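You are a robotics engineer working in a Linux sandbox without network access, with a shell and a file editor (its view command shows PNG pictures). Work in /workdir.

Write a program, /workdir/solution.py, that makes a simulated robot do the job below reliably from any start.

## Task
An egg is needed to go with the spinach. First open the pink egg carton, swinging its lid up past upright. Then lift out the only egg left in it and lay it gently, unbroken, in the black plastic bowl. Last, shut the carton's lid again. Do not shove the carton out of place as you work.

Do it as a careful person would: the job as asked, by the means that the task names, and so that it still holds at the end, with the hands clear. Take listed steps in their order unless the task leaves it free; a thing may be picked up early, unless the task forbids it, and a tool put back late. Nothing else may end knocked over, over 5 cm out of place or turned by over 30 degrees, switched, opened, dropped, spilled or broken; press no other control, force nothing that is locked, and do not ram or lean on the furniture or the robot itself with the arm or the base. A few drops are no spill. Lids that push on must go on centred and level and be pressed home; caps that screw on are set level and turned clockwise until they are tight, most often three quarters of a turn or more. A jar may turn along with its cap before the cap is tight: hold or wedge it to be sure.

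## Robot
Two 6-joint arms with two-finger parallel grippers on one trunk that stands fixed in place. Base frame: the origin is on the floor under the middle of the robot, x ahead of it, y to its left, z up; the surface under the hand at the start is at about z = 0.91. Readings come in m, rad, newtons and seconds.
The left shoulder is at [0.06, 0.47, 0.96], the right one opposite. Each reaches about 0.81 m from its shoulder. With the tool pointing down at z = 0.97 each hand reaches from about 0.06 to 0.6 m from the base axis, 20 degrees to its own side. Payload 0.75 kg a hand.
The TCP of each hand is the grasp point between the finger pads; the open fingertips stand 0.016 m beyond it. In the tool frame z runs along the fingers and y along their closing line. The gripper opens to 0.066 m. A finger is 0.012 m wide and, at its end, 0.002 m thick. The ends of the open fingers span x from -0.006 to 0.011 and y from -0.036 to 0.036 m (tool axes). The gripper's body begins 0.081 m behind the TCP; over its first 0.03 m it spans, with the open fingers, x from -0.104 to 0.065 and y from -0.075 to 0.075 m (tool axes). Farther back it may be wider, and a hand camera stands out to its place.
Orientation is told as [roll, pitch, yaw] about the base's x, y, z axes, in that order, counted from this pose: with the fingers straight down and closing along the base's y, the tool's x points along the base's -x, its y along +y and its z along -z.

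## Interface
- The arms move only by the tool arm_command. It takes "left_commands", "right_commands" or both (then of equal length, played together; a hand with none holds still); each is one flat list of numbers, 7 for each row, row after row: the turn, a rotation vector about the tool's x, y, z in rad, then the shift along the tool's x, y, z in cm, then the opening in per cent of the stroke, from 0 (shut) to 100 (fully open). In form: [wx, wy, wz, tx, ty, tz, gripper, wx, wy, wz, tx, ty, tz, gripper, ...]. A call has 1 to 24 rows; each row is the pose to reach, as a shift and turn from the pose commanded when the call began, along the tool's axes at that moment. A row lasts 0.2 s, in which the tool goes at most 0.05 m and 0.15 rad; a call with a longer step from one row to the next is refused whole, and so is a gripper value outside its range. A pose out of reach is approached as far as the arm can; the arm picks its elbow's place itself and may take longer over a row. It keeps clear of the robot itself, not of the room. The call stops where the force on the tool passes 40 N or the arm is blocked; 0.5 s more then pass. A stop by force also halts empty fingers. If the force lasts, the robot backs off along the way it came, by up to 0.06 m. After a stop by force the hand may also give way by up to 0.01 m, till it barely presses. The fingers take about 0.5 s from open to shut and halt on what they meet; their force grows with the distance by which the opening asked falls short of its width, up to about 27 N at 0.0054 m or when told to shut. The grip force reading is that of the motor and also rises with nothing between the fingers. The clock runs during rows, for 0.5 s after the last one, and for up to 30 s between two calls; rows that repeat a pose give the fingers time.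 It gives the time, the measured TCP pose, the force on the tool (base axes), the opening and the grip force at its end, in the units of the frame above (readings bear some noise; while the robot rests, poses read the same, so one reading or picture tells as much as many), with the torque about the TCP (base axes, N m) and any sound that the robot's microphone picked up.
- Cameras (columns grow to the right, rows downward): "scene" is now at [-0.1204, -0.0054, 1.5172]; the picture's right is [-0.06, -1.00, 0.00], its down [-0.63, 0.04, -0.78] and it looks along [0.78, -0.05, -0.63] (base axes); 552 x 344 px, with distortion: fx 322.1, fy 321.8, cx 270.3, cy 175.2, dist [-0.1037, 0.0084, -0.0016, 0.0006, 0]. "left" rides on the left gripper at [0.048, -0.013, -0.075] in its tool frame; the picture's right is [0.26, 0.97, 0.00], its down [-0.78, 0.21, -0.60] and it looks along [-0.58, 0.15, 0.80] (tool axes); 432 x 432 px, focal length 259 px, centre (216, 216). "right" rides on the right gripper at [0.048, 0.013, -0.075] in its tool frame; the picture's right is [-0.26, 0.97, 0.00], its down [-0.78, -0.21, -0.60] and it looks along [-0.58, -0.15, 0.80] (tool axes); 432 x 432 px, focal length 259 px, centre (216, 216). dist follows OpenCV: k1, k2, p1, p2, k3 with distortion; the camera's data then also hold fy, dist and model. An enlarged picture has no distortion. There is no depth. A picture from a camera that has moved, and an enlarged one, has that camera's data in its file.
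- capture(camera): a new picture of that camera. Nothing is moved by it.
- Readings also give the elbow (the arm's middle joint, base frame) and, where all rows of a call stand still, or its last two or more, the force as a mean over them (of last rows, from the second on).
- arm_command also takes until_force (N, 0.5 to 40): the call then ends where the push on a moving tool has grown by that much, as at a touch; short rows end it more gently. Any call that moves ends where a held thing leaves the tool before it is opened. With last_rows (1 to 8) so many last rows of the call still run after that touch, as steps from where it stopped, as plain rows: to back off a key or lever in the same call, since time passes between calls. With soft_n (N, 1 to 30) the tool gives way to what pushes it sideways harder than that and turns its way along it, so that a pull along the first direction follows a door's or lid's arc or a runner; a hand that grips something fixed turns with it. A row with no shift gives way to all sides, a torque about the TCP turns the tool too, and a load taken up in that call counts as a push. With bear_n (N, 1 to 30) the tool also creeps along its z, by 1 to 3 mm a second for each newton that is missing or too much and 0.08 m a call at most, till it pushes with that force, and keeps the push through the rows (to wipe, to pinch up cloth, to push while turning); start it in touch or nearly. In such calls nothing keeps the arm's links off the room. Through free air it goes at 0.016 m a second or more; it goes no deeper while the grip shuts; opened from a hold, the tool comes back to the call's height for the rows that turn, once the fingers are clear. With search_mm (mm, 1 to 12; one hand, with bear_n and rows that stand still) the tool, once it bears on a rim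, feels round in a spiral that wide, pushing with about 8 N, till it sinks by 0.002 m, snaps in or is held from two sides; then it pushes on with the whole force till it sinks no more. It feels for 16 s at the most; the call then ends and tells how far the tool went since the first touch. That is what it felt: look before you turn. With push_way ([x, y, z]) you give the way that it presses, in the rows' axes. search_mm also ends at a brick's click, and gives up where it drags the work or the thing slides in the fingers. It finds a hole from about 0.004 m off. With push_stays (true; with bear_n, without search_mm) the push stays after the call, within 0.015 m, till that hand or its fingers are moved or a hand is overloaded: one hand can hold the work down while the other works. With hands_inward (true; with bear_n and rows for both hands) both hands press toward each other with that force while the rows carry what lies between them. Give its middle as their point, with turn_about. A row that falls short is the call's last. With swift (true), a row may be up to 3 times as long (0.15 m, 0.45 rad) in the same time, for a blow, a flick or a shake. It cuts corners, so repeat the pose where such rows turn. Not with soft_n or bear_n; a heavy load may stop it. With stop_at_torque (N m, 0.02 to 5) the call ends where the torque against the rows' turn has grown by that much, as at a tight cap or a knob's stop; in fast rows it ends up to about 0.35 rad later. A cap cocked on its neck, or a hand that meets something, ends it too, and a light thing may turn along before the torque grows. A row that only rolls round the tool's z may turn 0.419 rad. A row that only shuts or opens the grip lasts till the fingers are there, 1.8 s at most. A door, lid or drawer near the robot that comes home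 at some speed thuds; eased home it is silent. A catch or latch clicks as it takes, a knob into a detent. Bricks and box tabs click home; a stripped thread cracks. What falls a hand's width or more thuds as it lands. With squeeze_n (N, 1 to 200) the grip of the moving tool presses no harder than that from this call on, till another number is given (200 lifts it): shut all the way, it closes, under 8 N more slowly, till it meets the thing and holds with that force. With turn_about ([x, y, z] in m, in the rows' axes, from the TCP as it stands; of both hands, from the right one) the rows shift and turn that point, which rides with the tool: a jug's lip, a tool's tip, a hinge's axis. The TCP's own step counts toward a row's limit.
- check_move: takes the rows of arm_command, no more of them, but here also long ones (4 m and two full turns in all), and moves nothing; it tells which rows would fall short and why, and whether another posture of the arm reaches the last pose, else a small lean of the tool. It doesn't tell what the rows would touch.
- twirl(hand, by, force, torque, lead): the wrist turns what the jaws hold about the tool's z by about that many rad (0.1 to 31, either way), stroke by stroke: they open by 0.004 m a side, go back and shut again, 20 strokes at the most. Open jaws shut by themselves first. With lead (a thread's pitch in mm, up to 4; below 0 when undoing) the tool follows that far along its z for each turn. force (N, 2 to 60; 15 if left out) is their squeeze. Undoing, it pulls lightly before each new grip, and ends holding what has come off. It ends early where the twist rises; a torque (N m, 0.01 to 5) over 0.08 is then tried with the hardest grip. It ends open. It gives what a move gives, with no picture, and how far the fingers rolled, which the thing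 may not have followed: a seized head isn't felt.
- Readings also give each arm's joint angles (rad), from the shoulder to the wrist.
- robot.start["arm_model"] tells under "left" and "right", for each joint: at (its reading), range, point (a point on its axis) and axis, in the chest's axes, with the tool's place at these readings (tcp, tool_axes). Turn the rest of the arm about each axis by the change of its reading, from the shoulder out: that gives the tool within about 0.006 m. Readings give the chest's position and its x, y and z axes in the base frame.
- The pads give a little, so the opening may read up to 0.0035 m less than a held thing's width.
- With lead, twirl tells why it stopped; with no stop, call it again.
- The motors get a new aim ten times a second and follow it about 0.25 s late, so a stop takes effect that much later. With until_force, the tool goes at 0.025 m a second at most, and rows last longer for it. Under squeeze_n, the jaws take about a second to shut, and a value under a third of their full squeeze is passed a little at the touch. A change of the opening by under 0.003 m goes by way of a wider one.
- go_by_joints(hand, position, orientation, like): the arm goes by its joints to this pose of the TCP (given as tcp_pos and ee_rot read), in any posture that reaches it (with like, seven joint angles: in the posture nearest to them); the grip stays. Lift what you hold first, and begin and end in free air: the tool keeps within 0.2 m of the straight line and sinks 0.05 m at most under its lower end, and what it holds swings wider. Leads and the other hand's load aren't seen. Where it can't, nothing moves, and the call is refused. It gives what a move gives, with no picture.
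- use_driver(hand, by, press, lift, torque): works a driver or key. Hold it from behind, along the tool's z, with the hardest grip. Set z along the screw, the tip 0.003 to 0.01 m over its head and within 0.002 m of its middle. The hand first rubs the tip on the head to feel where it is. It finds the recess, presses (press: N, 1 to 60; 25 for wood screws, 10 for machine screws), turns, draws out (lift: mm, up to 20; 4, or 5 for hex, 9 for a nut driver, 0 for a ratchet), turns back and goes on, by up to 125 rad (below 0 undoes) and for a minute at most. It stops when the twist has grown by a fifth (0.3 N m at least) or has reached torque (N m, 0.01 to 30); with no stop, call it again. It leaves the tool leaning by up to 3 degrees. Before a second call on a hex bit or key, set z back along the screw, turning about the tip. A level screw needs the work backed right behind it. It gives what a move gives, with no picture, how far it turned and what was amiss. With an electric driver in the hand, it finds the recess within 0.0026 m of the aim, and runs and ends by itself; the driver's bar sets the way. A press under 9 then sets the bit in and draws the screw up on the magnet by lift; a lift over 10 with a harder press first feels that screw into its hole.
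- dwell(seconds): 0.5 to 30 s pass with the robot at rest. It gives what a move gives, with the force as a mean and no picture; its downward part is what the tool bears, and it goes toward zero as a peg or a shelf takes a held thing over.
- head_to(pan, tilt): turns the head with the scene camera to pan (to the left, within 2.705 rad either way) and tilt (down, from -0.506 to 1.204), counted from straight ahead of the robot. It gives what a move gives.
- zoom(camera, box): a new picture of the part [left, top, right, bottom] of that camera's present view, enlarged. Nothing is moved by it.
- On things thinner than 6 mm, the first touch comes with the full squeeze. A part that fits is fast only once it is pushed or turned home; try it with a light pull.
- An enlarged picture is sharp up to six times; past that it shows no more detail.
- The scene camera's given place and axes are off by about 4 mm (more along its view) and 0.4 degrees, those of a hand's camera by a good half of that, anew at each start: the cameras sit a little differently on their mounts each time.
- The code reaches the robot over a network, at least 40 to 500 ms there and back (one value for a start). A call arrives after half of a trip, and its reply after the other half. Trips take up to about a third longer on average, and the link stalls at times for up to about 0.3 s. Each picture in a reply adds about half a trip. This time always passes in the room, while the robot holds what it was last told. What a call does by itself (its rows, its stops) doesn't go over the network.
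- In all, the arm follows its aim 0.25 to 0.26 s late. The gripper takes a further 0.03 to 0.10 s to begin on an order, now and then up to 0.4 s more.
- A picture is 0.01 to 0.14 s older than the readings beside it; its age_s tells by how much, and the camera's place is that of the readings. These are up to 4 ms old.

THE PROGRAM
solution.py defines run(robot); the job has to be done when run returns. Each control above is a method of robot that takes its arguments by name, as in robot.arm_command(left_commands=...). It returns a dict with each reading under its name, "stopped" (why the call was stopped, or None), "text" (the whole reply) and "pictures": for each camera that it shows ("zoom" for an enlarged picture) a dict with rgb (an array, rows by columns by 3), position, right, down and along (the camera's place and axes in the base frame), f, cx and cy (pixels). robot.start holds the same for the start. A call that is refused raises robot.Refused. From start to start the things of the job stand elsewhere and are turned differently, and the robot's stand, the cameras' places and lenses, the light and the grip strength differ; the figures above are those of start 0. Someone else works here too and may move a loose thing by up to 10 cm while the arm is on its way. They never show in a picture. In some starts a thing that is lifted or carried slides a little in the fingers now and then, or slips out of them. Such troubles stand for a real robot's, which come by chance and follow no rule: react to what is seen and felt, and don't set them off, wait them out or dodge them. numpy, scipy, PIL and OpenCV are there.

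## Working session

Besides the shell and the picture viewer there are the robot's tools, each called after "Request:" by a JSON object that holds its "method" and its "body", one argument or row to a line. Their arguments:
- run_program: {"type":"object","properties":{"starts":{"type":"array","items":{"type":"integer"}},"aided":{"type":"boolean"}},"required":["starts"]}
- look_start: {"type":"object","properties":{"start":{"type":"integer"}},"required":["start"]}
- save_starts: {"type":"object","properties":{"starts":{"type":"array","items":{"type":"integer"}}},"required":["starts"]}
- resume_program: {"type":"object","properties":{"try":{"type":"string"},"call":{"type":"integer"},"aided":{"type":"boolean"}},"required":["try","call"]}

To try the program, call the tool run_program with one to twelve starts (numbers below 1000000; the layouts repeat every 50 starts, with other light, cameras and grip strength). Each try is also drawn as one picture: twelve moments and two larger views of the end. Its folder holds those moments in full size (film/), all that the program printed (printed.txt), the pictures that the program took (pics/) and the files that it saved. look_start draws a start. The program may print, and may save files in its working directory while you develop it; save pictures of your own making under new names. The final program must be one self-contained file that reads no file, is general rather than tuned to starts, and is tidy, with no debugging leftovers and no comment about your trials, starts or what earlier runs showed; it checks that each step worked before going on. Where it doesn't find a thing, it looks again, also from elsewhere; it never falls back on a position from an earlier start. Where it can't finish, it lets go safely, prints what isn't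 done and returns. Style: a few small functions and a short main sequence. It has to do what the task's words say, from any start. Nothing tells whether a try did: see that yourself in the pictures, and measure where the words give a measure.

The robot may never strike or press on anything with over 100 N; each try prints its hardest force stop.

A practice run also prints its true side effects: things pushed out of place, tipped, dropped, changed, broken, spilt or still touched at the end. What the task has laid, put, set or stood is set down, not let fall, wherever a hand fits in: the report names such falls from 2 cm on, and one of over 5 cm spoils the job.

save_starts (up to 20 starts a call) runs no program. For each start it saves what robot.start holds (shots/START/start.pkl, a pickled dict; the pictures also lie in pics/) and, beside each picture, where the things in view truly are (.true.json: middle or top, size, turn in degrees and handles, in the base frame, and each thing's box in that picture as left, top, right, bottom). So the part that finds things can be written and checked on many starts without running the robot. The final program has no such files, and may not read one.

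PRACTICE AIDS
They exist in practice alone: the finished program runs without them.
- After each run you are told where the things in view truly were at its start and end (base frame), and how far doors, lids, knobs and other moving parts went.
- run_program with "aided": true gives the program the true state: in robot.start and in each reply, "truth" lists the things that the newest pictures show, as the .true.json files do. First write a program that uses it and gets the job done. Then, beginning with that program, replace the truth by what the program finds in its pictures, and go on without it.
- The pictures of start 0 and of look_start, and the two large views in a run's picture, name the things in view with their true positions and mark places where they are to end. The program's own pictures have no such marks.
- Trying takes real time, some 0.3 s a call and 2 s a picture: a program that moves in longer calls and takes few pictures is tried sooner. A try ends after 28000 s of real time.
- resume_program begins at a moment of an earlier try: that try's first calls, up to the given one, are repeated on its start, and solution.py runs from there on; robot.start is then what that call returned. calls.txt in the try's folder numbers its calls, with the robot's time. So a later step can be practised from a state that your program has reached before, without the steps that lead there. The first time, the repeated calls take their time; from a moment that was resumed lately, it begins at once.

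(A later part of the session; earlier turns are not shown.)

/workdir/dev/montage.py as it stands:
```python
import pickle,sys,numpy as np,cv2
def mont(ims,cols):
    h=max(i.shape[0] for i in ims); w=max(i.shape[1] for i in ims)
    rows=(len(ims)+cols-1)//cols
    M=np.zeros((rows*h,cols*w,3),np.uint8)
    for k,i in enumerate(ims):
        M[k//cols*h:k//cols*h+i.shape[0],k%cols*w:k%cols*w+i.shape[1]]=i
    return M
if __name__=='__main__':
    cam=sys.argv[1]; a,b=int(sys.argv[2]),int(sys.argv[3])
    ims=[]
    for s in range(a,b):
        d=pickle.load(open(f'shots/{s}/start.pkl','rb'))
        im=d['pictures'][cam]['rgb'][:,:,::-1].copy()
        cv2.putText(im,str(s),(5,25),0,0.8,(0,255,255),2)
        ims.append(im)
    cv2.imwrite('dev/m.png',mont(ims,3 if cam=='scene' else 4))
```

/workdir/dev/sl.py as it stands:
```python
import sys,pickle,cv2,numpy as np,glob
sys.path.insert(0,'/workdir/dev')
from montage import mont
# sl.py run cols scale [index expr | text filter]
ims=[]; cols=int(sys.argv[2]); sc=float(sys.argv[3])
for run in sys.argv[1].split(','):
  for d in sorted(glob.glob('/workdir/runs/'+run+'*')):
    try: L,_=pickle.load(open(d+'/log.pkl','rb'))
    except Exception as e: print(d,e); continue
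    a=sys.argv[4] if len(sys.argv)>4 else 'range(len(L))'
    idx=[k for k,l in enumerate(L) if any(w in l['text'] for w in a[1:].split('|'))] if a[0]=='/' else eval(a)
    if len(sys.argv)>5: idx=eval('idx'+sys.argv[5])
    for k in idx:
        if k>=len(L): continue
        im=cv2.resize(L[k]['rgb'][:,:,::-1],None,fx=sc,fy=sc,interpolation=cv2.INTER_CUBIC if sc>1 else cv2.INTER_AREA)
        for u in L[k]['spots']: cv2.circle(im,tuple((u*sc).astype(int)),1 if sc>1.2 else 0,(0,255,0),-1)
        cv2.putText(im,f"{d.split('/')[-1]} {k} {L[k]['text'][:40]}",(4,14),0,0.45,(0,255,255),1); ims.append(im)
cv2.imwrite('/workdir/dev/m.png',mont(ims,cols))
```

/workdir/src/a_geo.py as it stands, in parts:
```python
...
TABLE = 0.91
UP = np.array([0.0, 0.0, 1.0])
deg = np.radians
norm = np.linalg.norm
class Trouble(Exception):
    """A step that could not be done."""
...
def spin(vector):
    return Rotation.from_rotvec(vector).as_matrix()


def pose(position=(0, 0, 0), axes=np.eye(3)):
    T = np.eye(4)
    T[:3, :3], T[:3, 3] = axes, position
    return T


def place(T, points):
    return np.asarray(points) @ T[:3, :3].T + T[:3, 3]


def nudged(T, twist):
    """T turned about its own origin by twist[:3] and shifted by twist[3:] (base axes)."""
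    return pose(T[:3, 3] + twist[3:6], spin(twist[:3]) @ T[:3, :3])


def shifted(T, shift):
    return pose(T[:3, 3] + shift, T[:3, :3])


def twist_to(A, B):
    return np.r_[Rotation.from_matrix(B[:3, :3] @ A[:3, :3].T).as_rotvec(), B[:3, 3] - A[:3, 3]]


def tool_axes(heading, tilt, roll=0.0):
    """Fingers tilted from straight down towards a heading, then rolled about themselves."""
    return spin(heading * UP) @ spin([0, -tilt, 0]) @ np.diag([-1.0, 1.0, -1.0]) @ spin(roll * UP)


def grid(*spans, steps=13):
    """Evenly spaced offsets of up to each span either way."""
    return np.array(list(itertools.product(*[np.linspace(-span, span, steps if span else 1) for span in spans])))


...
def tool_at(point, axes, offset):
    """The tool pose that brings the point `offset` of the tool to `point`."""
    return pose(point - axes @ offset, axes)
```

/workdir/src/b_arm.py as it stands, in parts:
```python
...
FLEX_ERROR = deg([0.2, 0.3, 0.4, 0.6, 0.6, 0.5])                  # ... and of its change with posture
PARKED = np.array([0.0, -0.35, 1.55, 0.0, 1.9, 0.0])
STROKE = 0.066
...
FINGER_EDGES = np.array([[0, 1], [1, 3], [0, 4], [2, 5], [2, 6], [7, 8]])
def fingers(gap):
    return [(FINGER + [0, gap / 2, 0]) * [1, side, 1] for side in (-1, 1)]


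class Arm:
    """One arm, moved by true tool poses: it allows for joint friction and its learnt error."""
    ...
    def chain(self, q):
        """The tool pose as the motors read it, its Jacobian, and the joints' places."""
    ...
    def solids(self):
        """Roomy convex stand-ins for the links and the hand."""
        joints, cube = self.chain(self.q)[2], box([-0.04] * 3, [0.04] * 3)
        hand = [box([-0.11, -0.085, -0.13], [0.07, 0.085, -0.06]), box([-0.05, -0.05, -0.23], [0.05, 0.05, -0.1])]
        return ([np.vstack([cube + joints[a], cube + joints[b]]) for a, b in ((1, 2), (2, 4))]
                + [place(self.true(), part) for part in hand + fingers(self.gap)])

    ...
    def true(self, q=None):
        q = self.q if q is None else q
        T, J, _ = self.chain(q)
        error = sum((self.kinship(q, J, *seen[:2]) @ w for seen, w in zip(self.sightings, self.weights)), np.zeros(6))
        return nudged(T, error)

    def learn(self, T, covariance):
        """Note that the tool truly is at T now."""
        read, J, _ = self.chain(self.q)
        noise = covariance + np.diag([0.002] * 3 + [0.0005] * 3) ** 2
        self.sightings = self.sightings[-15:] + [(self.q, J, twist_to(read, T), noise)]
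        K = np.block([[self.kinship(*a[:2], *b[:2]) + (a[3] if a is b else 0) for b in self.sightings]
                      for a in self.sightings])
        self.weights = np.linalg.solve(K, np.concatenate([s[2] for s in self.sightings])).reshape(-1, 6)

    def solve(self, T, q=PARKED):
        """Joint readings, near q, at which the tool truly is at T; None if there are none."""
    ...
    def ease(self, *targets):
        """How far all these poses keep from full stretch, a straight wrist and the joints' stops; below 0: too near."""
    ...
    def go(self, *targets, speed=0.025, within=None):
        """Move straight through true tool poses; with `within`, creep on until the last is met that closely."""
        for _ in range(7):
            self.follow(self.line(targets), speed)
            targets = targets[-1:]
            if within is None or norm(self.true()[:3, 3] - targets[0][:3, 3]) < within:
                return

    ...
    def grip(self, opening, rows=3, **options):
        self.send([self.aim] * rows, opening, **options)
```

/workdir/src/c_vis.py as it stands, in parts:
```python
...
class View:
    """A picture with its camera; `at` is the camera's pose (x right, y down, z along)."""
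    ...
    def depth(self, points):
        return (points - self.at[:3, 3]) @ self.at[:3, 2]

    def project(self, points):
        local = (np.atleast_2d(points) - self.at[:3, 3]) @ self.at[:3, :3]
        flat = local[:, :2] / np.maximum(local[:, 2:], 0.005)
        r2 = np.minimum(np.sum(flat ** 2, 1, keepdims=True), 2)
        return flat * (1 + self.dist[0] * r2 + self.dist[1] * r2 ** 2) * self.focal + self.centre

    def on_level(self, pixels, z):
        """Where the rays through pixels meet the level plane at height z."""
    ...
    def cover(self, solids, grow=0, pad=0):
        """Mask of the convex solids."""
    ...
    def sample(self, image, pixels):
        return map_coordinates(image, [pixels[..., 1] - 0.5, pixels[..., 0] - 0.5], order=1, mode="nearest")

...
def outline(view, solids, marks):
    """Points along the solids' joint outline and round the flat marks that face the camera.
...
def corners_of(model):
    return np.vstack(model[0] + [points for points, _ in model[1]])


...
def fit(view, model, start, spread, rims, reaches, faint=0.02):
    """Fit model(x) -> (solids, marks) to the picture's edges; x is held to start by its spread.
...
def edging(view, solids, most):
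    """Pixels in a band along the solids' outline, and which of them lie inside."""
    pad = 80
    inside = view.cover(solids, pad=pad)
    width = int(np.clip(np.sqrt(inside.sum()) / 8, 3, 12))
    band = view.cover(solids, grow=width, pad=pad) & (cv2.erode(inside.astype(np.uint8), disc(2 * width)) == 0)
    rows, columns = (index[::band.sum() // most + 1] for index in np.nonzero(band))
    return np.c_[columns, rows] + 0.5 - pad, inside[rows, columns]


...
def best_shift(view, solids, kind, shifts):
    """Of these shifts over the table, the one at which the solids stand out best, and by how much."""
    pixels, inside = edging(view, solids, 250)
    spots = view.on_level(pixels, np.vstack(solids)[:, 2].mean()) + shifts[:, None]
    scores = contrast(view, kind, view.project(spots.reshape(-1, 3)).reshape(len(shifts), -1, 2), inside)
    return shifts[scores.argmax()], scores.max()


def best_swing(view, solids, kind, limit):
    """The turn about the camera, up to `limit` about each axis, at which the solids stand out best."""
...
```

View /workdir/dev/m.png

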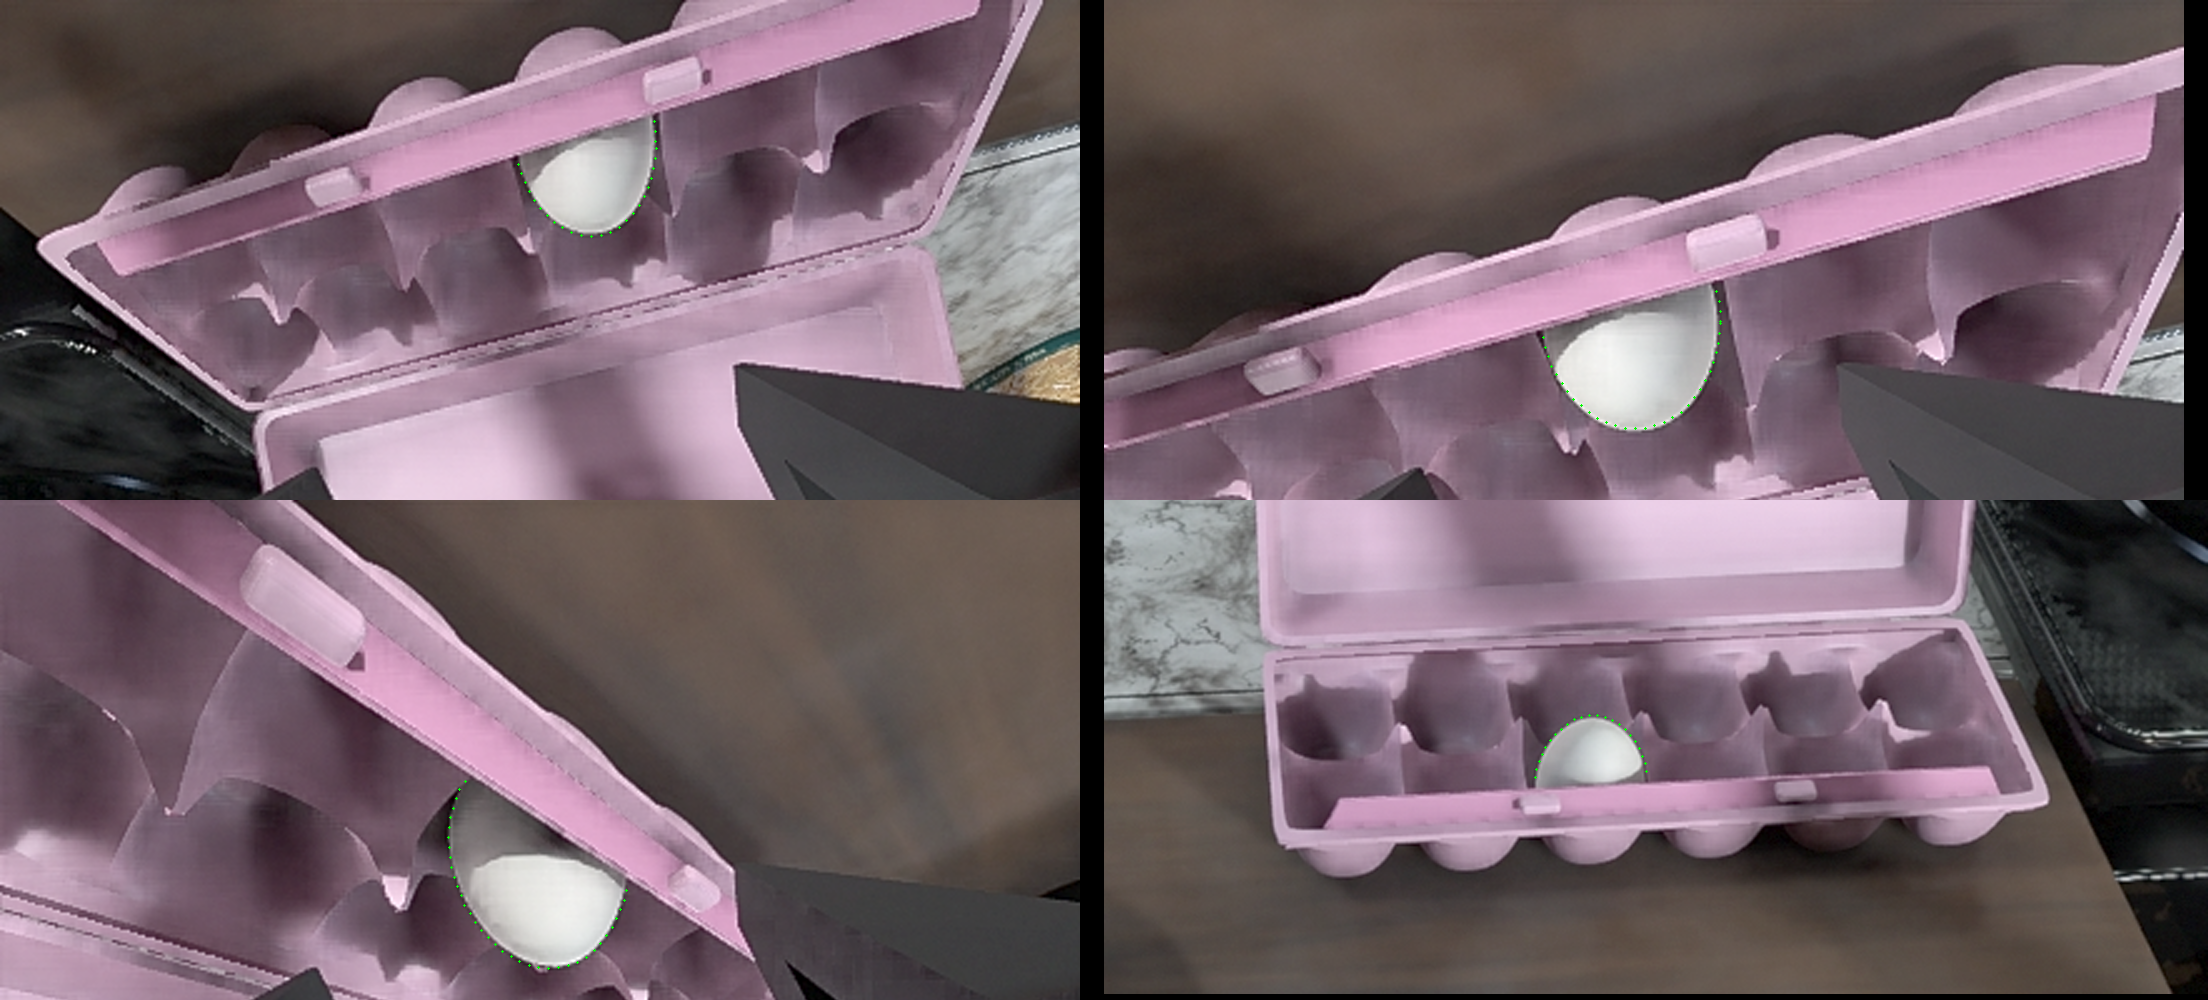

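```bash
cd /workdir && sed -i 's/disc(2 \* width)) == 0/disc(width)) == 0/' src/c_vis.py && python3 - <<'E'
b=open('src/b_arm.py').read()
b=b.replace('''        noise = covariance + np.diag([0.002] * 3 + [0.0005] * 3) ** 2
        self.sightings = self.sightings[-15:] + [(self.q, J, twist_to(read, T), noise)]
''','''        sightings = self.sightings[-15:] + [(self.q, J, twist_to(read, T), covariance)]
        self.sightings = [(*seen, noise + AGEING) for *seen, noise in sightings]
''').replace('''PARKED =''','''AGEING = np.diag([0.002] * 3 + [0.0006] * 3) ** 2                 # doubt that each newer sighting adds
PARKED =''')
open('src/b_arm.py','w').write(b)
E
cat > src/d_model.py <<'E'
# ---------------------------------------------------------------- the things

def rounded(front, back, half, z, radius=0.011):
    angles = (np.arange(4)[:, None] + np.linspace(0, 1, 4)).ravel() * np.pi / 2
    x = np.repeat([back - radius, front + radius, front + radius, back - radius], 4)
    y = np.repeat([half - radius, half - radius, radius - half, radius - half], 4)
    return np.c_[x + radius * np.cos(angles), y + radius * np.sin(angles), np.full(16, z)]


def lathe(profile, sides=16):
    """A solid of revolution about z from (radius, height) pairs."""
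    angles = np.arange(sides) * 2 * np.pi / sides
    return np.vstack([np.c_[r * np.cos(angles), r * np.sin(angles), np.full(sides, z)] for r, z in profile])


# The carton's frame: x to the back, y along it, z up from the table. The lid's frame lies in the hinge.
HINGE = np.array([0.053, 0.0, 0.040])
LID_DEPTH, HALF_LENGTH, CELL = 0.106, 0.148, 0.048
CELLS = np.array([[(i - 0.5) * CELL, (j - 2.5) * CELL, 0] for i in range(2) for j in range(6)])
CUP = lathe([(0.0120, 0), (0.0170, 0.005), (0.0213, 0.015), (0.0255, 0.028), (0.0245, 0.036)])
TRAY = [CUP + cell for cell in CELLS] + [
    np.vstack([rounded(-0.053, 0.053, HALF_LENGTH, z, 0.006) for z in (0.036, 0.040)])]
TRAY_FRONT = np.array([[x, y, z] for x, z in ((-0.0407, 0.048), (-0.053, 0.04), (-0.045, 0)) for y in (-0.14, 0.14)])
LID = [np.vstack([rounded(-LID_DEPTH, 0, HALF_LENGTH, z) for z in (0, 0.003)]),
       np.vstack([rounded(-0.102, -0.004, 0.144, 0.003), rounded(-0.0942, -0.0115, 0.137, 0.0293)])]
LID_MARKS = [(np.array([[-0.0818, -0.0513], [-0.0584, -0.0513], [-0.0584, 0.0563], [-0.0818, 0.0563]]) @ np.eye(2, 3)
              + 0.0293 * UP, "rose")] + [
    (np.array([[-0.0971, y + 0.0087, 0.0072], [-0.0971, y - 0.0087, 0.0072],
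               [-0.0956, y - 0.0087, 0.0164], [-0.0956, y + 0.0087, 0.0164]]), "light") for y in (-CELL, CELL)]

BOWL = lathe([(0.050, 0), (0.062, 0.02), (0.075, 0.056), (0.075, 0.059)], 32)
BOWL_FLOOR = 0.007

# The egg stands along z, with its widest girth at the origin.
EGG_RADIUS, EGG_IN_CELL = 0.0212, 0.0317
EGG = lathe([(EGG_RADIUS * np.sin(t) * (1 + 0.13 * np.cos(t)), 0.0035 - 0.028 * np.cos(t))
             for t in np.linspace(0.1, np.pi - 0.1, 13)], 20)


def lid_frame(carton, angle):
    return carton @ pose(HINGE, spin([0, angle, 0]))


def carton_model(carton, angle):
    lid = lid_frame(carton, angle)
    return ([place(carton, part) for part in TRAY] + [place(lid, part) for part in LID],
            [(place(lid, points), kind) for points, kind in LID_MARKS])


def leant(egg, about_x, about_y):
    return egg @ pose(axes=spin([about_x, about_y, 0]))


E
cat > src/e_hand.py <<'E'
# ---------------------------------------------------------------- the hand's camera

def nominal_mount(arm):
    along, right = np.array([-0.577, 0.153 * arm.sign, 0.802]), np.array([0.256 * arm.sign, 0.967, 0])
    axes = Rotation.from_matrix(np.transpose([right, np.cross(along, right), along])).as_matrix()
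    return pose([0.048, -0.013 * arm.sign, -0.075], axes)


def find_mount(arm, views):
    """Where the camera truly sits on the tool, from the open fingers' edges in its pictures."""
    camera = views[0]
    camera.at = nominal_mount(arm)
    ends = np.vstack([finger[FINGER_EDGES] for finger in fingers(STROKE)])
    share = np.linspace(0.08, 0.92, 14)[:, None, None]
    points = (ends[:, 0] * (1 - share) + ends[:, 1] * share).reshape(-1, 3)
    course = camera.project(points + 0.01 * np.tile(ends[:, 1] - ends[:, 0], (len(share), 1))) - camera.project(points)
    normals = course[:, ::-1] * [1, -1] / norm(course, axis=1)[:, None]
    offset = np.zeros(3)
    for span, blur in ((0.007, 2.0), (0.001, 0.8)):
        spots = camera.project(points - offset)
        J = np.transpose([np.sum((camera.project(points - offset - d) - spots) * normals, 1) / 1e-4
                          for d in 1e-4 * np.eye(3)])
        probes = spots[:, None] + np.arange(-40.5, 40.6, 0.5)[:, None] * normals[:, None]
        tones = np.array([[view.sample(np.sqrt(gaussian_filter(view.rgb[..., c], 0.7) + 8), probes)
                           for c in range(3)] for view in views])
        edge = gaussian_filter(np.minimum(norm(tones[..., 2:] - tones[..., :-2], axis=1), 2 / blur).mean(0), (0, blur))
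        trials = grid(span, span, span, steps=23)
        where = np.clip(np.round((trials @ J.T + 40) * 2).astype(int), 0, 160)
        offset = offset + trials[edge[np.arange(len(points)), where].mean(1).argmax()]
    return shifted(nominal_mount(arm), offset)


def hand_view(arm):
    """A picture from the hand at rest, its camera placed by the arm's true pose and its fingers hidden."""
    arm.take(arm.robot.dwell(seconds=0.5))
    view = View(arm.robot.capture(camera=arm.side)["pictures"][arm.side])
    if arm.mount is None:
        arm.mount = find_mount(arm, [view, View(arm.robot.start["pictures"][arm.side])])
    view.at = arm.true() @ arm.mount
    view.hidden = view.cover([place(arm.true(), finger) for finger in fingers(arm.gap)], grow=6)
    return view


def sight(arm, name, model, rims, start=(), spread=(), in_front=(), wide=False):
    """Fit a thing of known place in the hand's picture, and so learn where the hand truly is.

    model(move, *extra) gives the thing's shape, moved by a pose; its fitted extras are returned.
    """
    view, tool = hand_view(arm), arm.true()
    view.hidden |= view.cover(in_front, grow=8)
    swing = best_swing(view, model(np.eye(4), *start)[0], rims[0], deg(10 if wide else 4))

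    def shape(x):
        return model(tool @ np.linalg.inv(nudged(tool, x)), *x[6:])

    x, covariance, share = fit(view, shape, np.r_[-swing, np.cross(-swing, tool[:3, 3] - view.at[:3, 3]), start],
                               np.r_[[0.05] * 3, [0.01] * 3, spread], rims, [12, 8, 6, 4, 3, 2, 2, 2])
    debug(view, shape(x), f"{name} {arm.side} sh {share:.2f} r {np.round(x[:3] * 57.3, 1)} t {np.round(x[3:6] * 1000, 1)} ex {np.round(x[6:] * 57.3, 1)} sd {np.round(np.sqrt(np.diag(covariance))[3:6] * 1000, 1)}")  #D
    if share < 0.4 or norm(x[3:6]) > (0.03 if wide else 0.012):
        arm.sightings = []
        raise Trouble(f"the {arm.side} hand does not see the {name} where it was")
    arm.learn(nudged(tool, x), covariance[:6, :6])
    return x[6:]


E
cat > src/f_scene.py <<'E'
# ---------------------------------------------------------------- the scene

MIDDLE = np.array([0.5, 0.05, TABLE])
WORKTOP = grid(0.3, 0.5, 0, steps=81)
HEAD_POSES = [(0.0, 0.7), (-0.45, 0.7), (0.45, 0.7), (0.0, 1.0)]


class Scene:
    """The robot and what it has last seen."""

    def __init__(self, robot):
        self.robot = robot
        self.arms = [Arm(robot, "left"), Arm(robot, "right")]
        self.carton = self.lid = self.bowl = self.egg = self.head = None
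        self.holder = self.held = None      # the arm that holds the egg, and the egg's pose in its tool

    def look(self, point=None, radius=0.2):
        """The head camera's picture, enlarged round a point if one is given, with the arms hidden."""
        if point is None:
            view = self.head = View(self.robot.capture(camera="scene")["pictures"]["scene"])
        else:
            size = np.array(self.head.size[::-1])
            half = size * min(0.5, radius * self.head.focal[0] / self.head.depth(point) / size[0])
            centre = np.clip(self.head.project(point)[0], half, size - half)
            corners = [int(x) for x in (*(centre - half), *(centre + half))]
            view = View(self.robot.zoom(camera="scene", box=corners)["pictures"]["zoom"])
        view.hidden = view.cover([part for arm in self.arms for part in arm.solids()], grow=3)
        return view

    def find(self, *finders):
        """Run the finders on a new picture; for one that fails, turn the head and look again."""
        self.look()
        for finder in finders:
            poses = iter(HEAD_POSES)
            while not finder(self):
                pan, tilt = next(poses, (None, None))
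                if pan is None:
                    raise Trouble(f"cannot {finder.__name__.replace('_', ' the ')}")
                self.robot.head_to(pan=pan, tilt=tilt)
                self.robot.dwell(seconds=0.5)
                self.look()

    def in_tray(self, point):
        return np.all(np.abs(place(np.linalg.inv(self.carton), point)[:2]) < [0.05, HALF_LENGTH])

    def in_bowl(self, point):
        return norm(point[:2] - self.bowl[:2]) < 0.06

    def sight_carton(self, arm, wide=False):
        self.lid, = sight(arm, "carton", lambda move, lid: carton_model(move @ self.carton, lid), ("pink", "rose"),
                          [self.lid], [0.04], wide=wide)

    def sight_egg(self, arm, wide=False):
        lean = sight(arm, "egg", lambda move, *lean: ([place(move @ leant(self.egg, *lean), EGG)], []), ("white",) * 2,
                     [0, 0], [0.15, 0.15], [place(self.carton, TRAY_FRONT)] * (self.holder is None), wide)
        self.egg = leant(self.egg, *lean)

    def sight_bowl(self, arm, wide=False):
        sight(arm, "bowl", lambda move: ([place(move, BOWL + self.bowl)], []), ("black",) * 2,
              in_front=[place(arm.true() @ self.held, 1.1 * EGG)], wide=wide)


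def find_carton(scene):
    def standing(x):
        return pose([x[0], x[1], TABLE], spin(x[2] * UP))

    def model(x):
        return carton_model(standing(x), x[3])

    rough = MIDDLE + best_shift(scene.head, model([*MIDDLE[:2], 0, deg(45)])[0], "pink", WORKTOP)[0]
    view, guesses = scene.look(rough + 0.05 * UP, 0.25), []
    for turn, lid in itertools.product(deg(np.arange(-45, 46, 15)), deg([5, 25, 50, 80, 110, 140])):
        shift, score = best_shift(view, model([*rough[:2], turn, lid])[0], "pink", grid(0.07, 0.07, 0, steps=21))
        guesses.append((score, [*(rough + shift)[:2], turn, lid]))
    x, _, share = max((fit(view, model, start, [0.02, 0.02, 0.2, 0.3], ("pink", "rose"), [12, 8, 6, 4, 3, 2, 2])
                       for _, start in sorted(guesses)[-4:]), key=lambda found: found[2])
    debug(view, model(x), f"find carton sh {share:.2f} {x[:2].round(4)} {np.round(x[2:] * 57.3, 1)}")  #D
    if share < 0.55:
        return False
    scene.carton, scene.lid = standing(x), x[3]
    return True


def find_bowl(scene):
    def model(x):
        return [BOWL + [x[0], x[1], TABLE]], []

    shifts, fits = WORKTOP, []
    for _ in range(4):
        shift = best_shift(scene.head, model(MIDDLE)[0], "black", shifts)[0]
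        shifts = shifts[norm(shifts - shift, axis=1) > 0.08]
        rough = MIDDLE + shift + best_shift(scene.head, model(MIDDLE + shift)[0], "black", grid(0.03, 0.03, 0))[0]
        fits.append(fit(scene.head, model, rough[:2], [0.02, 0.02], ("black",) * 2, [4, 3, 2, 2], faint=0.04))
    x, _, share = max(fits, key=lambda found: found[2])
    debug(scene.head, model(x), f"find bowl sh {[round(float(f[2]), 2) for f in fits]} {x.round(4)}")  #D
    if share < 0.6:
        return False
    scene.bowl = np.r_[x, TABLE]
    return True


def egg_near(scene, point, radius):
    """The egg's pose, if an enlarged picture round the point shows it."""
    view = scene.look(point, radius + 0.03)
    view.hidden |= view.cover([place(scene.carton, TRAY_FRONT)], grow=2)
    point = np.r_[point[:2], TABLE + 0.03]
    spot = point + best_shift(view, [EGG + point], "white", grid(radius, radius, 0, steps=71))[0]
    height = EGG_IN_CELL if scene.in_tray(spot) else EGG_RADIUS + BOWL_FLOOR * scene.in_bowl(spot)
    spot, fits = view.on_level(view.project(spot), TABLE + height)[0], []
    for axes in [np.eye(3)] * int(scene.in_tray(spot)) + [spin(k * np.pi / 4 * UP) @ spin([0, np.pi / 2, 0]) for k in range(8)]:
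        def lying(x, axes=axes):
            return leant(pose(x[:3], axes), *x[3:])
        x, _, share = fit(view, lambda x: ([place(lying(x), EGG)], []), [*spot, 0, 0], [0.01, 0.01, 0.002, 0.2, 0.1],
                          ("white",) * 2, [8, 6, 4, 3, 2, 2], faint=0.04)
        fits.append((share + 0.1 * axes[2, 2], len(fits), lying(x)))
    share, _, egg = max(fits)
    debug(view, ([place(egg, EGG)], []), f"find egg sh {share:.2f} {egg[:3, 3].round(4)} {egg[:3, 2].round(2)}")  #D
    return egg if share > 0.65 else None


def find_egg(scene):
    """Look in the place where the egg should be first, then all over the worktop."""
    places = [(scene.carton[:3, 3], 0.15), (scene.bowl, 0.07)][::1 if scene.egg is None else -1]
    shifts = WORKTOP
    for _ in range(3):
        shift = best_shift(scene.head, [EGG + MIDDLE + 0.025 * UP], "white", shifts)[0]
        shifts = shifts[norm(shifts - shift, axis=1) > 0.05]
        places.append((MIDDLE + shift, 0.06))
    for point, radius in places:
        egg = egg_near(scene, point, radius)
        if egg is not None:
            scene.egg = egg
            return True
    return False


E
cat > src/g_job.py <<'E'
# ---------------------------------------------------------------- the steps

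OPEN, PAST_UPRIGHT, SHUT = deg(114), deg(100), deg(4)
TIP = np.array([0.0032, 0.0, 0.0166])       # the middle of the fingertips, in tool axes
SQUEEZE = 8.0


def back(T, distance):
    return T @ pose([0, 0, -distance])


def choose(plans, task):
    """The first of these (arm, tool poses, ...) that its arm does with ease, else the easiest."""
    rated = []
    for plan in plans:
        rated.append((plan[0].ease(*plan[1]), -len(rated), plan))
        if rated[-1][0] > 0.2:
            break
    if not rated or max(rated)[0] < 0:
        raise Trouble(f"no arm can reach to {task}")
    print('   plan', task, max(rated)[2][0].side, round(max(rated)[0], 2), -max(rated)[1])  #D
    return max(rated)[2]


def nearest_first(scene, point):
    return sorted(scene.arms, key=lambda arm: norm(arm.shoulder - point))


def park(arm):
    """Draw an empty hand back along its fingers, then up and aside."""
    tool = arm.true()
    if tool[2, 3] < TABLE + 0.18:
        clear = back(tool, 0.05)
        arm.go(clear, shifted(clear, max(0, TABLE + 0.15 - clear[2, 3]) * UP))
    arm.swing(PARKED)


def open_lid(scene):
    """Slip the lower finger of the open hand, turned on its side, under the lid's lip and swing it up."""
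    def plan(arm, y, heading):
        axes = scene.carton[:3, :3] @ tool_axes(deg(heading), deg(68), deg(90) * arm.sign)
        finger = TIP - np.sign(axes[2, 1]) * np.array([0, STROKE / 2, 0])

        def under(angle):
            r, h = (np.interp(angle, deg([15, 30, 45, 60, 75]), table)
                    for table in ([0.097, 0.096, 0.088, 0.078, 0.075], [0, 0, 0.003, 0.014, 0.026]))
            return tool_at(place(lid_frame(scene.carton, angle), [-r, y, h]), axes, finger)
        return arm, [under(angle) for angle in np.linspace(max(scene.lid - deg(3.4), deg(1)), OPEN, 12)]

    arm, arc = choose((plan(arm, y * arm.sign, heading * arm.sign) for arm in nearest_first(scene, scene.carton[:3, 3])
                       for heading in (0, 15) for y in (0.09, 0, -0.09)), "open the lid")
    inward = scene.carton[:3, 0]
    arm.swing(arm.solve(tool_at(place(scene.carton, [0, 0, 0.05]), scene.carton[:3, :3] @ tool_axes(0, deg(35)), [0, 0, 0.18])))
    scene.sight_carton(arm, wide=True)
    arm.go(shifted(arc[0], 0.05 * UP - 0.075 * inward))
    scene.sight_carton(arm, wide=True)
    arm.go(shifted(arc[0], -0.03 * inward), within=0.003)
    scene.sight_carton(arm)
    arm.go(shifted(arc[0], -0.014 * inward), speed=0.006, within=0.0015)
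    arm.go(arc[0], speed=0.006, within=0.002)
    tell(arm, 'inserted')  #D
    arm.go(*arc[1:], speed=0.008)
    tell(arm, 'opened')  #D


def hold(scene, arm):
    """Close the fingers gently on the egg."""
    arm.grip(0, rows=7, squeeze_n=SQUEEZE)
    tell(arm, 'gripped')  #D
    if not 0.034 < arm.gap < 0.060:
        arm.grip(100)
        raise Trouble(f"the {arm.side} hand missed the egg")
    scene.holder, scene.held = arm, np.linalg.inv(arm.true()) @ scene.egg


def carry(scene, *targets, speed=0.012, within=None):
    """Move the hand that holds the egg, and feel that the egg is still there."""
    arm = scene.holder
    try:
        arm.go(*targets, speed=speed, within=within)
    finally:
        tell(arm, 'carried')  #D
        scene.egg = arm.true() @ scene.held
        if arm.gap < 0.03:
            scene.holder = None
            arm.grip(100)
            raise Trouble("the egg slipped out of the fingers")


def laying_plans(scene, arm, held):
    """Tool poses that hold the egg over the bowl and on its floor."""
    heading = np.arctan2(*(scene.bowl - arm.shoulder)[1::-1])
    for tilt in (10, 20, 30, 38):
        axes = tool_axes(heading, deg(tilt))
        underside = -place(pose(axes=axes @ held[:3, :3]), EGG)[:, 2].min()
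        yield arm, [tool_at(scene.bowl + (height + underside) * UP, axes, held[:3, 3]) for height in (0.085, BOWL_FLOOR)]


def reaches_bowl(scene, arm):
    return any(arm.ease(*poses) > 0.1 for _, poses in itertools.islice(laying_plans(scene, arm, np.eye(4)), 3))


def pick_egg(scene):
    """Pinch the egg across its girth, with the hand clear of the lid, and lift it."""
    centre, axis = scene.egg[:3, 3], scene.egg[:3, 2]
    in_tray = scene.in_tray(centre)
    pinch = TIP - [0, 0, 0.004 if in_tray else 0.011]
    facing = np.arctan2(*(scene.carton[:3, 0] if abs(axis[2]) > 0.7 else axis * np.sign(axis[0]))[1::-1])

    def plans(arm):
        for tilt, turn in itertools.product((12, 18, 25, 32, 40), (0, -15 * arm.sign)):
            T = tool_at(centre, tool_axes(facing + deg(turn), deg(tilt)), pinch)
            bracket = place(np.linalg.inv(lid_frame(scene.carton, scene.lid)) @ T, [-0.104, 0, -0.081])
            if bracket[2] < -0.015 or abs(bracket[1]) > HALF_LENGTH + 0.08:
                yield arm, [back(T, 0.08), T]

    arms = nearest_first(scene, centre)
    arm, (above, at) = choose(itertools.chain(*map(plans, arms)), "pick up the egg")
    arm.swing(arm.solve(shifted(above, 0.04 * UP)))
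    if in_tray:
        scene.sight_carton(arm, wide=True)
    arm.go(above)
    scene.sight_egg(arm, wide=not in_tray)
    arm.go(back(at, 0.035), speed=0.012, within=0.003)
    scene.sight_egg(arm)
    arm.go(back(at, 0.016), speed=0.008, within=0.0015)
    arm.go(at, speed=0.005, within=0.002)
    tell(arm, 'at egg')  #D
    hold(scene, arm)
    carry(scene, shifted(arm.true(), (TABLE + 0.09 - centre[2]) * UP), speed=0.008)


def hand_over(scene):
    """Pass the egg to the other hand, low over the worktop, the two jaws crosswise."""
    giver = scene.holder
    taker, = (arm for arm in scene.arms if arm is not giver)

    def plans():
        for y, heading in itertools.product((0, -0.05, 0.05), (90, 75)):
            spot = np.array([scene.carton[0, 3] - 0.11, y, TABLE + 0.10])
            offer = tool_at(spot, tool_axes(-giver.sign * deg(heading), deg(62), -giver.sign * deg(90)), scene.held[:3, 3])
            take = tool_axes(-taker.sign * deg(90), deg(62))
            if taker.ease(*(tool_at(spot, take, [0, 0, away]) for away in (0.09, 0))) > 0.1:
                yield giver, [offer], take

    _, (offer,), axes = choose(plans(), "hand the egg over")
    carry(scene, offer)
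    take = tool_at(scene.egg[:3, 3], axes, TIP - [0, 0, 0.013])
    taker.swing(taker.solve(shifted(back(take, 0.10), 0.04 * UP)))
    taker.go(back(take, 0.09))
    scene.sight_egg(taker, wide=True)
    taker.go(back(take, 0.05), speed=0.012, within=0.003)
    scene.sight_egg(taker)
    taker.go(back(take, 0.025), speed=0.008, within=0.002)
    taker.go(take, speed=0.006, within=0.002)
    tell(taker, 'at egg')  #D
    hold(scene, taker)
    giver.grip(100)
    park(giver)
    carry(scene, taker.true())


def lay_egg(scene):
    """Lower the egg on to the bowl's floor and let go."""
    arm, (above, down) = choose(laying_plans(scene, scene.holder, scene.held), "lay the egg in the bowl")
    carry(scene, shifted(arm.true(), max(0, above[2, 3] - arm.true()[2, 3]) * UP), above)
    scene.sight_bowl(arm, wide=True)
    carry(scene, shifted(down, 0.045 * UP), within=0.004)
    scene.sight_bowl(arm)
    carry(scene, shifted(down, 0.012 * UP), speed=0.008)
    carry(scene, down, speed=0.003, within=0.002)
    arm.grip(min(100, 100 * (arm.gap + 0.012) / STROKE))
    tell(arm, 'released')  #D
    arm.grip(100)
    scene.holder = None


def shut_lid(scene):
    """Reach round the lid's end with the open hand, draw the lid down with the far finger and press it home."""
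    def plan(arm, heading):
        finger = TIP + [0.005, arm.sign * STROKE / 2, 0]

        def on(angle, gap=0.0):
            axes = tool_axes(-arm.sign * deg(heading), np.interp(angle, [0, deg(110)], deg([50, 70])))
            point = place(lid_frame(scene.carton, angle), [-0.082, 0.12 * arm.sign, 0.0295 + gap])
            return tool_at(point, scene.carton[:3, :3] @ axes, finger)
        return arm, [back(on(scene.lid, 0.025), 0.12), on(scene.lid, 0.025), on(scene.lid / 2), on(0)], on

    arm, (outside, behind, *_), on = choose((plan(arm, heading) for arm in nearest_first(scene, scene.carton[:3, 3])
                                             for heading in (50, 60, 42)), "shut the lid")
    arm.swing(arm.solve(shifted(outside, 0.05 * UP)))
    arm.go(outside)
    scene.sight_carton(arm, wide=True)
    arm.go(behind, speed=0.015, within=0.004)
    arm.go(*(on(angle) for angle in np.arange(scene.lid, deg(15), -deg(10))), on(deg(15)), speed=0.008)
    scene.lid = deg(11)
    tell(arm, 'lid low')  #D
    scene.sight_carton(arm, wide=True)
    arm.go(on(deg(-2)), speed=0.004)
    tell(arm, 'pressed')  #D
    arm.go(on(0, 0.04))


def main(robot):
    scene = Scene(robot)
    for step, finders in ((open_lid, (find_carton, find_bowl)), (pick_egg, (find_carton, find_bowl, find_egg)), (hand_over, ()), (lay_egg, ()), (shut_lid, (find_carton, find_bowl, find_egg)), (None, (find_carton,))):
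        if finders:
            for arm in scene.arms: park(arm)
            scene.find(*finders)
        print('==', step and step.__name__); tell(scene.arms[1])
        if step: step(scene)


def run(robot):
    try: main(robot)
    finally: dump()
E
cat > dev/devhooks.py <<'E'


# ---- development hooks
import pickle as _pk
_LOG = []
def debug(view, shape, text):
    print('  [%d]' % len(_LOG), text)
    spots = np.zeros((0, 2))
    if shape is not None:
        blend, normals, kinds = outline(view, *shape)
        if len(blend): spots = view.project(blend @ corners_of(shape))
    _LOG.append(dict(rgb=view.rgb.astype(np.uint8), at=view.at, focal=view.focal, centre=view.centre, dist=view.dist, hidden=np.packbits(view.hidden), spots=spots, text=text))
def dump(extra=None): _pk.dump((_LOG, extra), open('log.pkl', 'wb'))
def truth(rep): return {t['name']: t for t in rep.get('truth', [])}
def tell(arm, tag=''):
    T = truth(arm.reply); g = lambda n, k: T.get(n, {}).get(k)
    print('    ', tag, arm.side[0], 't', arm.reply['t'], arm.true()[:3, 3].round(4), 'j5', arm.q[4].round(2), 'gap', arm.gap, arm.reply[arm.side + '_finger_force'], *(('| lid', g('egg carton lid', 'now'), 'ct', g('egg carton', 'centre'), g('egg carton', 'yaw'), 'egg', g('egg', 'centre'), g('egg', 'tilt')) if T else ()), arm.reply.get('sound', ''))
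E
cat > build.sh <<'E'
#!/bin/bash
cd /workdir
cat src/a_geo.py src/b_arm.py src/c_vis.py src/d_model.py src/e_hand.py src/f_scene.py src/g_job.py > /tmp/all.py
if [ "$1" = final ]; then grep -v '#D$' /tmp/all.py > solution.py; else cat /tmp/all.py dev/devhooks.py $1 > solution.py; fi
python3 -m pyflakes solution.py 2>/dev/null; python3 -c "import solution"; wc -l solution.py
E
chmod +x build.sh; ./build.sh; tail -5 src/a_geo.py
```

```text
906 solution.py
def tool_at(point, axes, offset):
    """The tool pose that brings the point `offset` of the tool to `point`."""
    return pose(point - axes @ offset, axes)
```

Request:
{"method": "run_program", "body": {
  "starts": [0],
  "aided": true
}}

```text
start 0: the program crashed; ended at 96 s after 48 calls; force stops 0; side effects: none; picture: runs/008_start0/film.png
truly, at the start (base frame, m): egg carton lid middle [0.453, -0.17, 0.979], turned to 6.8 degrees (shut 0.0, open 165.0); black plastic bowl middle [0.338, 0.123, 0.939], turned -74.0 degrees; egg carton middle [0.45, -0.17, 0.93], turned -90.0 degrees; spinach leaf middle [0.596, 0.322, 0.918], turned -69.0 degrees; salad tub lid middle [0.675, 0.298, 0.999], turned 11.0 degrees
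truly, at the end (base frame, m): egg carton lid middle [0.518, -0.162, 0.983], turned to 122.4 degrees (shut 0.0, open 165.0); egg middle [0.396, -0.141, 0.944], turned -130.0 degrees; black plastic bowl middle [0.338, 0.123, 0.939], turned -74.0 degrees; egg carton middle [0.418, -0.165, 0.93], turned -88.0 degrees; seasoning jar middle [0.78, -0.27, 0.973], turned -90.0 degrees; seasoning jar flip lid middle [0.78, -0.27, 1.04], turned to -0.0 degrees (shut 0.0, open 150.0); crumpled clear bag middle [0.787, -0.028, 0.951]; spinach leaf middle [0.664, -0.456, 0.979], turned 80.0 degrees; spinach leaf middle [0.596, 0.322, 0.918], turned -69.0 degrees; spinach leaf middle [0.703, -0.465, 0.978], turned 36.0 degrees; spinach leaf middle [0.629, -0.514, 0.971], turned -22.0 degrees; spinach leaf middle [0.666, -0.504, 0.973], turned 89.0 degrees; bag of shredded cheese middle [0.788, 0.106, 0.964]; salad tub lid middle [0.675, 0.298, 0.999], turned 11.0 degrees; frying pan middle [0.574, -0.547, 0.979], turned -78.0 degrees
truly, parts that move: egg carton lid turns from 0 (shut) to 165 (open) degrees: 6.8 at the start, 6.8 to 122.4 on the way, 122.4 at the end; seasoning jar flip lid turns from 0 (shut) to 150 (open) degrees: -0 at the start, -0 to -0 on the way, -0 at the end
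0e-01 1.383e+02]
  [7] find bowl sh [0.61, 0.23, 0.42, 0.39] [0.3276 0.1208]
  [8] find egg sh 1.10 [ 0.4131 -0.1435  0.9418] [0.01 0.01 1.  ]
== pick_egg
      r t 53.9 [ 0.288  -0.4603  1.1709] j5 1.9 gap 0.0661 0.0 | lid 114.2 ct None None egg [0.426, -0.146, 0.945] 2 
   plan pick up the egg right 0.61 0
  [9] carton right sh 0.78 r [-0.6  4.4 -1.1] t [ 8.8 -0.6  2.1] ex [135.5] sd [1.7 1.8 1. ]
  [10] egg right sh 1.00 r [-0.4 -0.2  0.4] t [-0.9  0.1  2.1] ex [-0.6 -0.9] sd [4.3 3.8 3.1]
  [11] egg right sh 1.00 r [ 0.6  0.  -1.7] t [-1.8 -1.   1.1] ex [ 1.2 -0.4] sd [2.9 2.3 1.7]
     at egg r t 88.3 [ 0.4147 -0.1431  0.9541] j5 1.25 gap 0.0661 0.0 | lid 114.2 ct [0.45, -0.17, 0.93] -90.0 egg [0.426, -0.146, 0.945] 2 
     gripped r t 91.6 [ 0.4154 -0.1433  0.9551] j5 1.25 gap 0.0535 5.5 | lid 114.3 ct [0.451, -0.17, 0.93] -90.0 egg [0.427, -0.146, 0.945] 2 
     carried r t 94.7 [ 0.4152 -0.1418  1.0039] j5 1.44 gap 0.0527 6.4 | lid 116.8 ct [0.442, -0.17, 0.964] -90.0 egg [0.43, -0.146, 0.99] 33 
== hand_over
      r t 94.7 [ 0.4152 -0.1418  1.0039] j5 1.44 gap 0.0527 6.4 | lid 116.8 ct [0.442, -0.17, 0.964] -90.0 egg [0.43, -0.146, 0.99] 33 
   plan hand the egg over right 0.51 0
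     carried r t 96.2 [ 0.4095 -0.1352  0.9996] j5 1.39 gap 0.0413 0.1 | lid 122.4 ct [0.418, -0.165, 0.93] -88.0 egg [0.396, -0.141, 0.944] 37 
Traceback (most recent call last):
  File "solution.py", line 888, in run
    try: main(robot)
         ~~~~^^^^^^^
  File "solution.py", line 884, in main
    if step: step(scene)
             ~~~~^^^^^^^
  File "solution.py", line 820, in hand_over
    carry(scene, offer)
    ~~~~~^^^^^^^^^^^^^^
  File "solution.py", line 753, in carry
    arm.go(*targets, speed=speed, within=within)
    ~~~~~~^^^^^^^^^^^^^^^^^^^^^^^^^^^^^^^^^^^^^^
  File "solution.py", line 222, in go
    self.follow(self.line(targets), speed)
    ~~~~~~~~~~~^^^^^^^^^^^^^^^^^^^^^^^^^^^
  File "solution.py", line 203, in follow
    self.send(aims + [aim])
    ~~~~~~~~~^^^^^^^^^^^^^^
  File "solution.py", line 189, in send
    raise Trouble(f"the {self.side} arm was stopped: {self.reply['stopped']}")
<run_path>.Trouble: the right arm was stopped: stopped in row 4 (right hand): the held thing left the tool; the commanded pose is now the measured one
```

```bash
cd /workdir && cut -c1-200 runs/008_start0/printed.txt | head -24; python3 dev/sl.py 008 4 1
```

```text
  [0] find carton sh 0.80 [ 0.4369 -0.1673] [0.1 6.6]
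  [1] find bowl sh [0.71, 0.26, 0.47, 0.41] [0.3276 0.1231]
== open_lid
      r t 3.9 [ 0.3019 -0.4712  1.1691] j5 1.9 gap 0.0661 0.1 | lid 6.8 ct None None egg None None 
   plan open the lid right 0.33 0
  [2] carton right sh 0.57 r [5.6 2.1 5. ] t [-15.4   0.7  -5.3] ex [7.6] sd [1.9 2.1 2.8]
  [3] carton right sh 0.85 r [-0.3 -1.3 -0.6] t [-14.7   8.5   4.9] ex [6.7] sd [1.2 1.1 2.4]
  [4] carton right sh 0.74 r [-0.1  0.1 -0.8] t [-2.2  1.4 -0.1] ex [6.6] sd [0.6 0.4 1.2]
     inserted r t 36.1 [ 0.3918 -0.2553  0.9926] j5 0.9 gap 0.0661 0.0 | lid 6.8 ct [0.45, -0.17, 0.93] -90.0 egg [0.426, -0.146, 0.945] 1 
     opened r t 44.7 [ 0.5411 -0.2548  1.0421] j5 0.61 gap 0.0661 0.1 | lid 114.0 ct [0.45, -0.17, 0.93] -90.0 egg [0.426, -0.146, 0.945] 2 
  [5] find carton sh 0.22 [ 0.5694 -0.2785] [ 0.3 24.3]
  [6] find carton sh 0.70 [ 0.4376 -0.1691] [1.000e-01 1.383e+02]
  [7] find bowl sh [0.61, 0.23, 0.42, 0.39] [0.3276 0.1208]
  [8] find egg sh 1.10 [ 0.4131 -0.1435  0.9418] [0.01 0.01 1.  ]
== pick_egg
      r t 53.9 [ 0.288  -0.4603  1.1709] j5 1.9 gap 0.0661 0.0 | lid 114.2 ct None None egg [0.426, -0.146, 0.945] 2 
   plan pick up the egg right 0.61 0
  [9] carton right sh 0.78 r [-0.6  4.4 -1.1] t [ 8.8 -0.6  2.1] ex [135.5] sd [1.7 1.8 1. ]
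  [10] egg right sh 1.00 r [-0.4 -0.2  0.4] t [-0.9  0.1  2.1] ex [-0.6 -0.9] sd [4.3 3.8 3.1]
  [11] egg right sh 1.00 r [ 0.6  0.  -1.7] t [-1.8 -1.   1.1] ex [ 1.2 -0.4] sd [2.9 2.3 1.7]
     at egg r t 88.3 [ 0.4147 -0.1431  0.9541] j5 1.25 gap 0.0661 0.0 | lid 114.2 ct [0.45, -0.17, 0.93] -90.0 egg [0.426, -0.146, 0.945] 2 
     gripped r t 91.6 [ 0.4154 -0.1433  0.9551] j5 1.25 gap 0.0535 5.5 | lid 114.3 ct [0.451, -0.17, 0.93] -90.0 egg [0.427, -0.146, 0.945] 2 
     carried r t 94.7 [ 0.4152 -0.1418  1.0039] j5 1.44 gap 0.0527 6.4 | lid 116.8 ct [0.442, -0.17, 0.964] -90.0 egg [0.43, -0.146, 0.99] 33 
== hand_over
```

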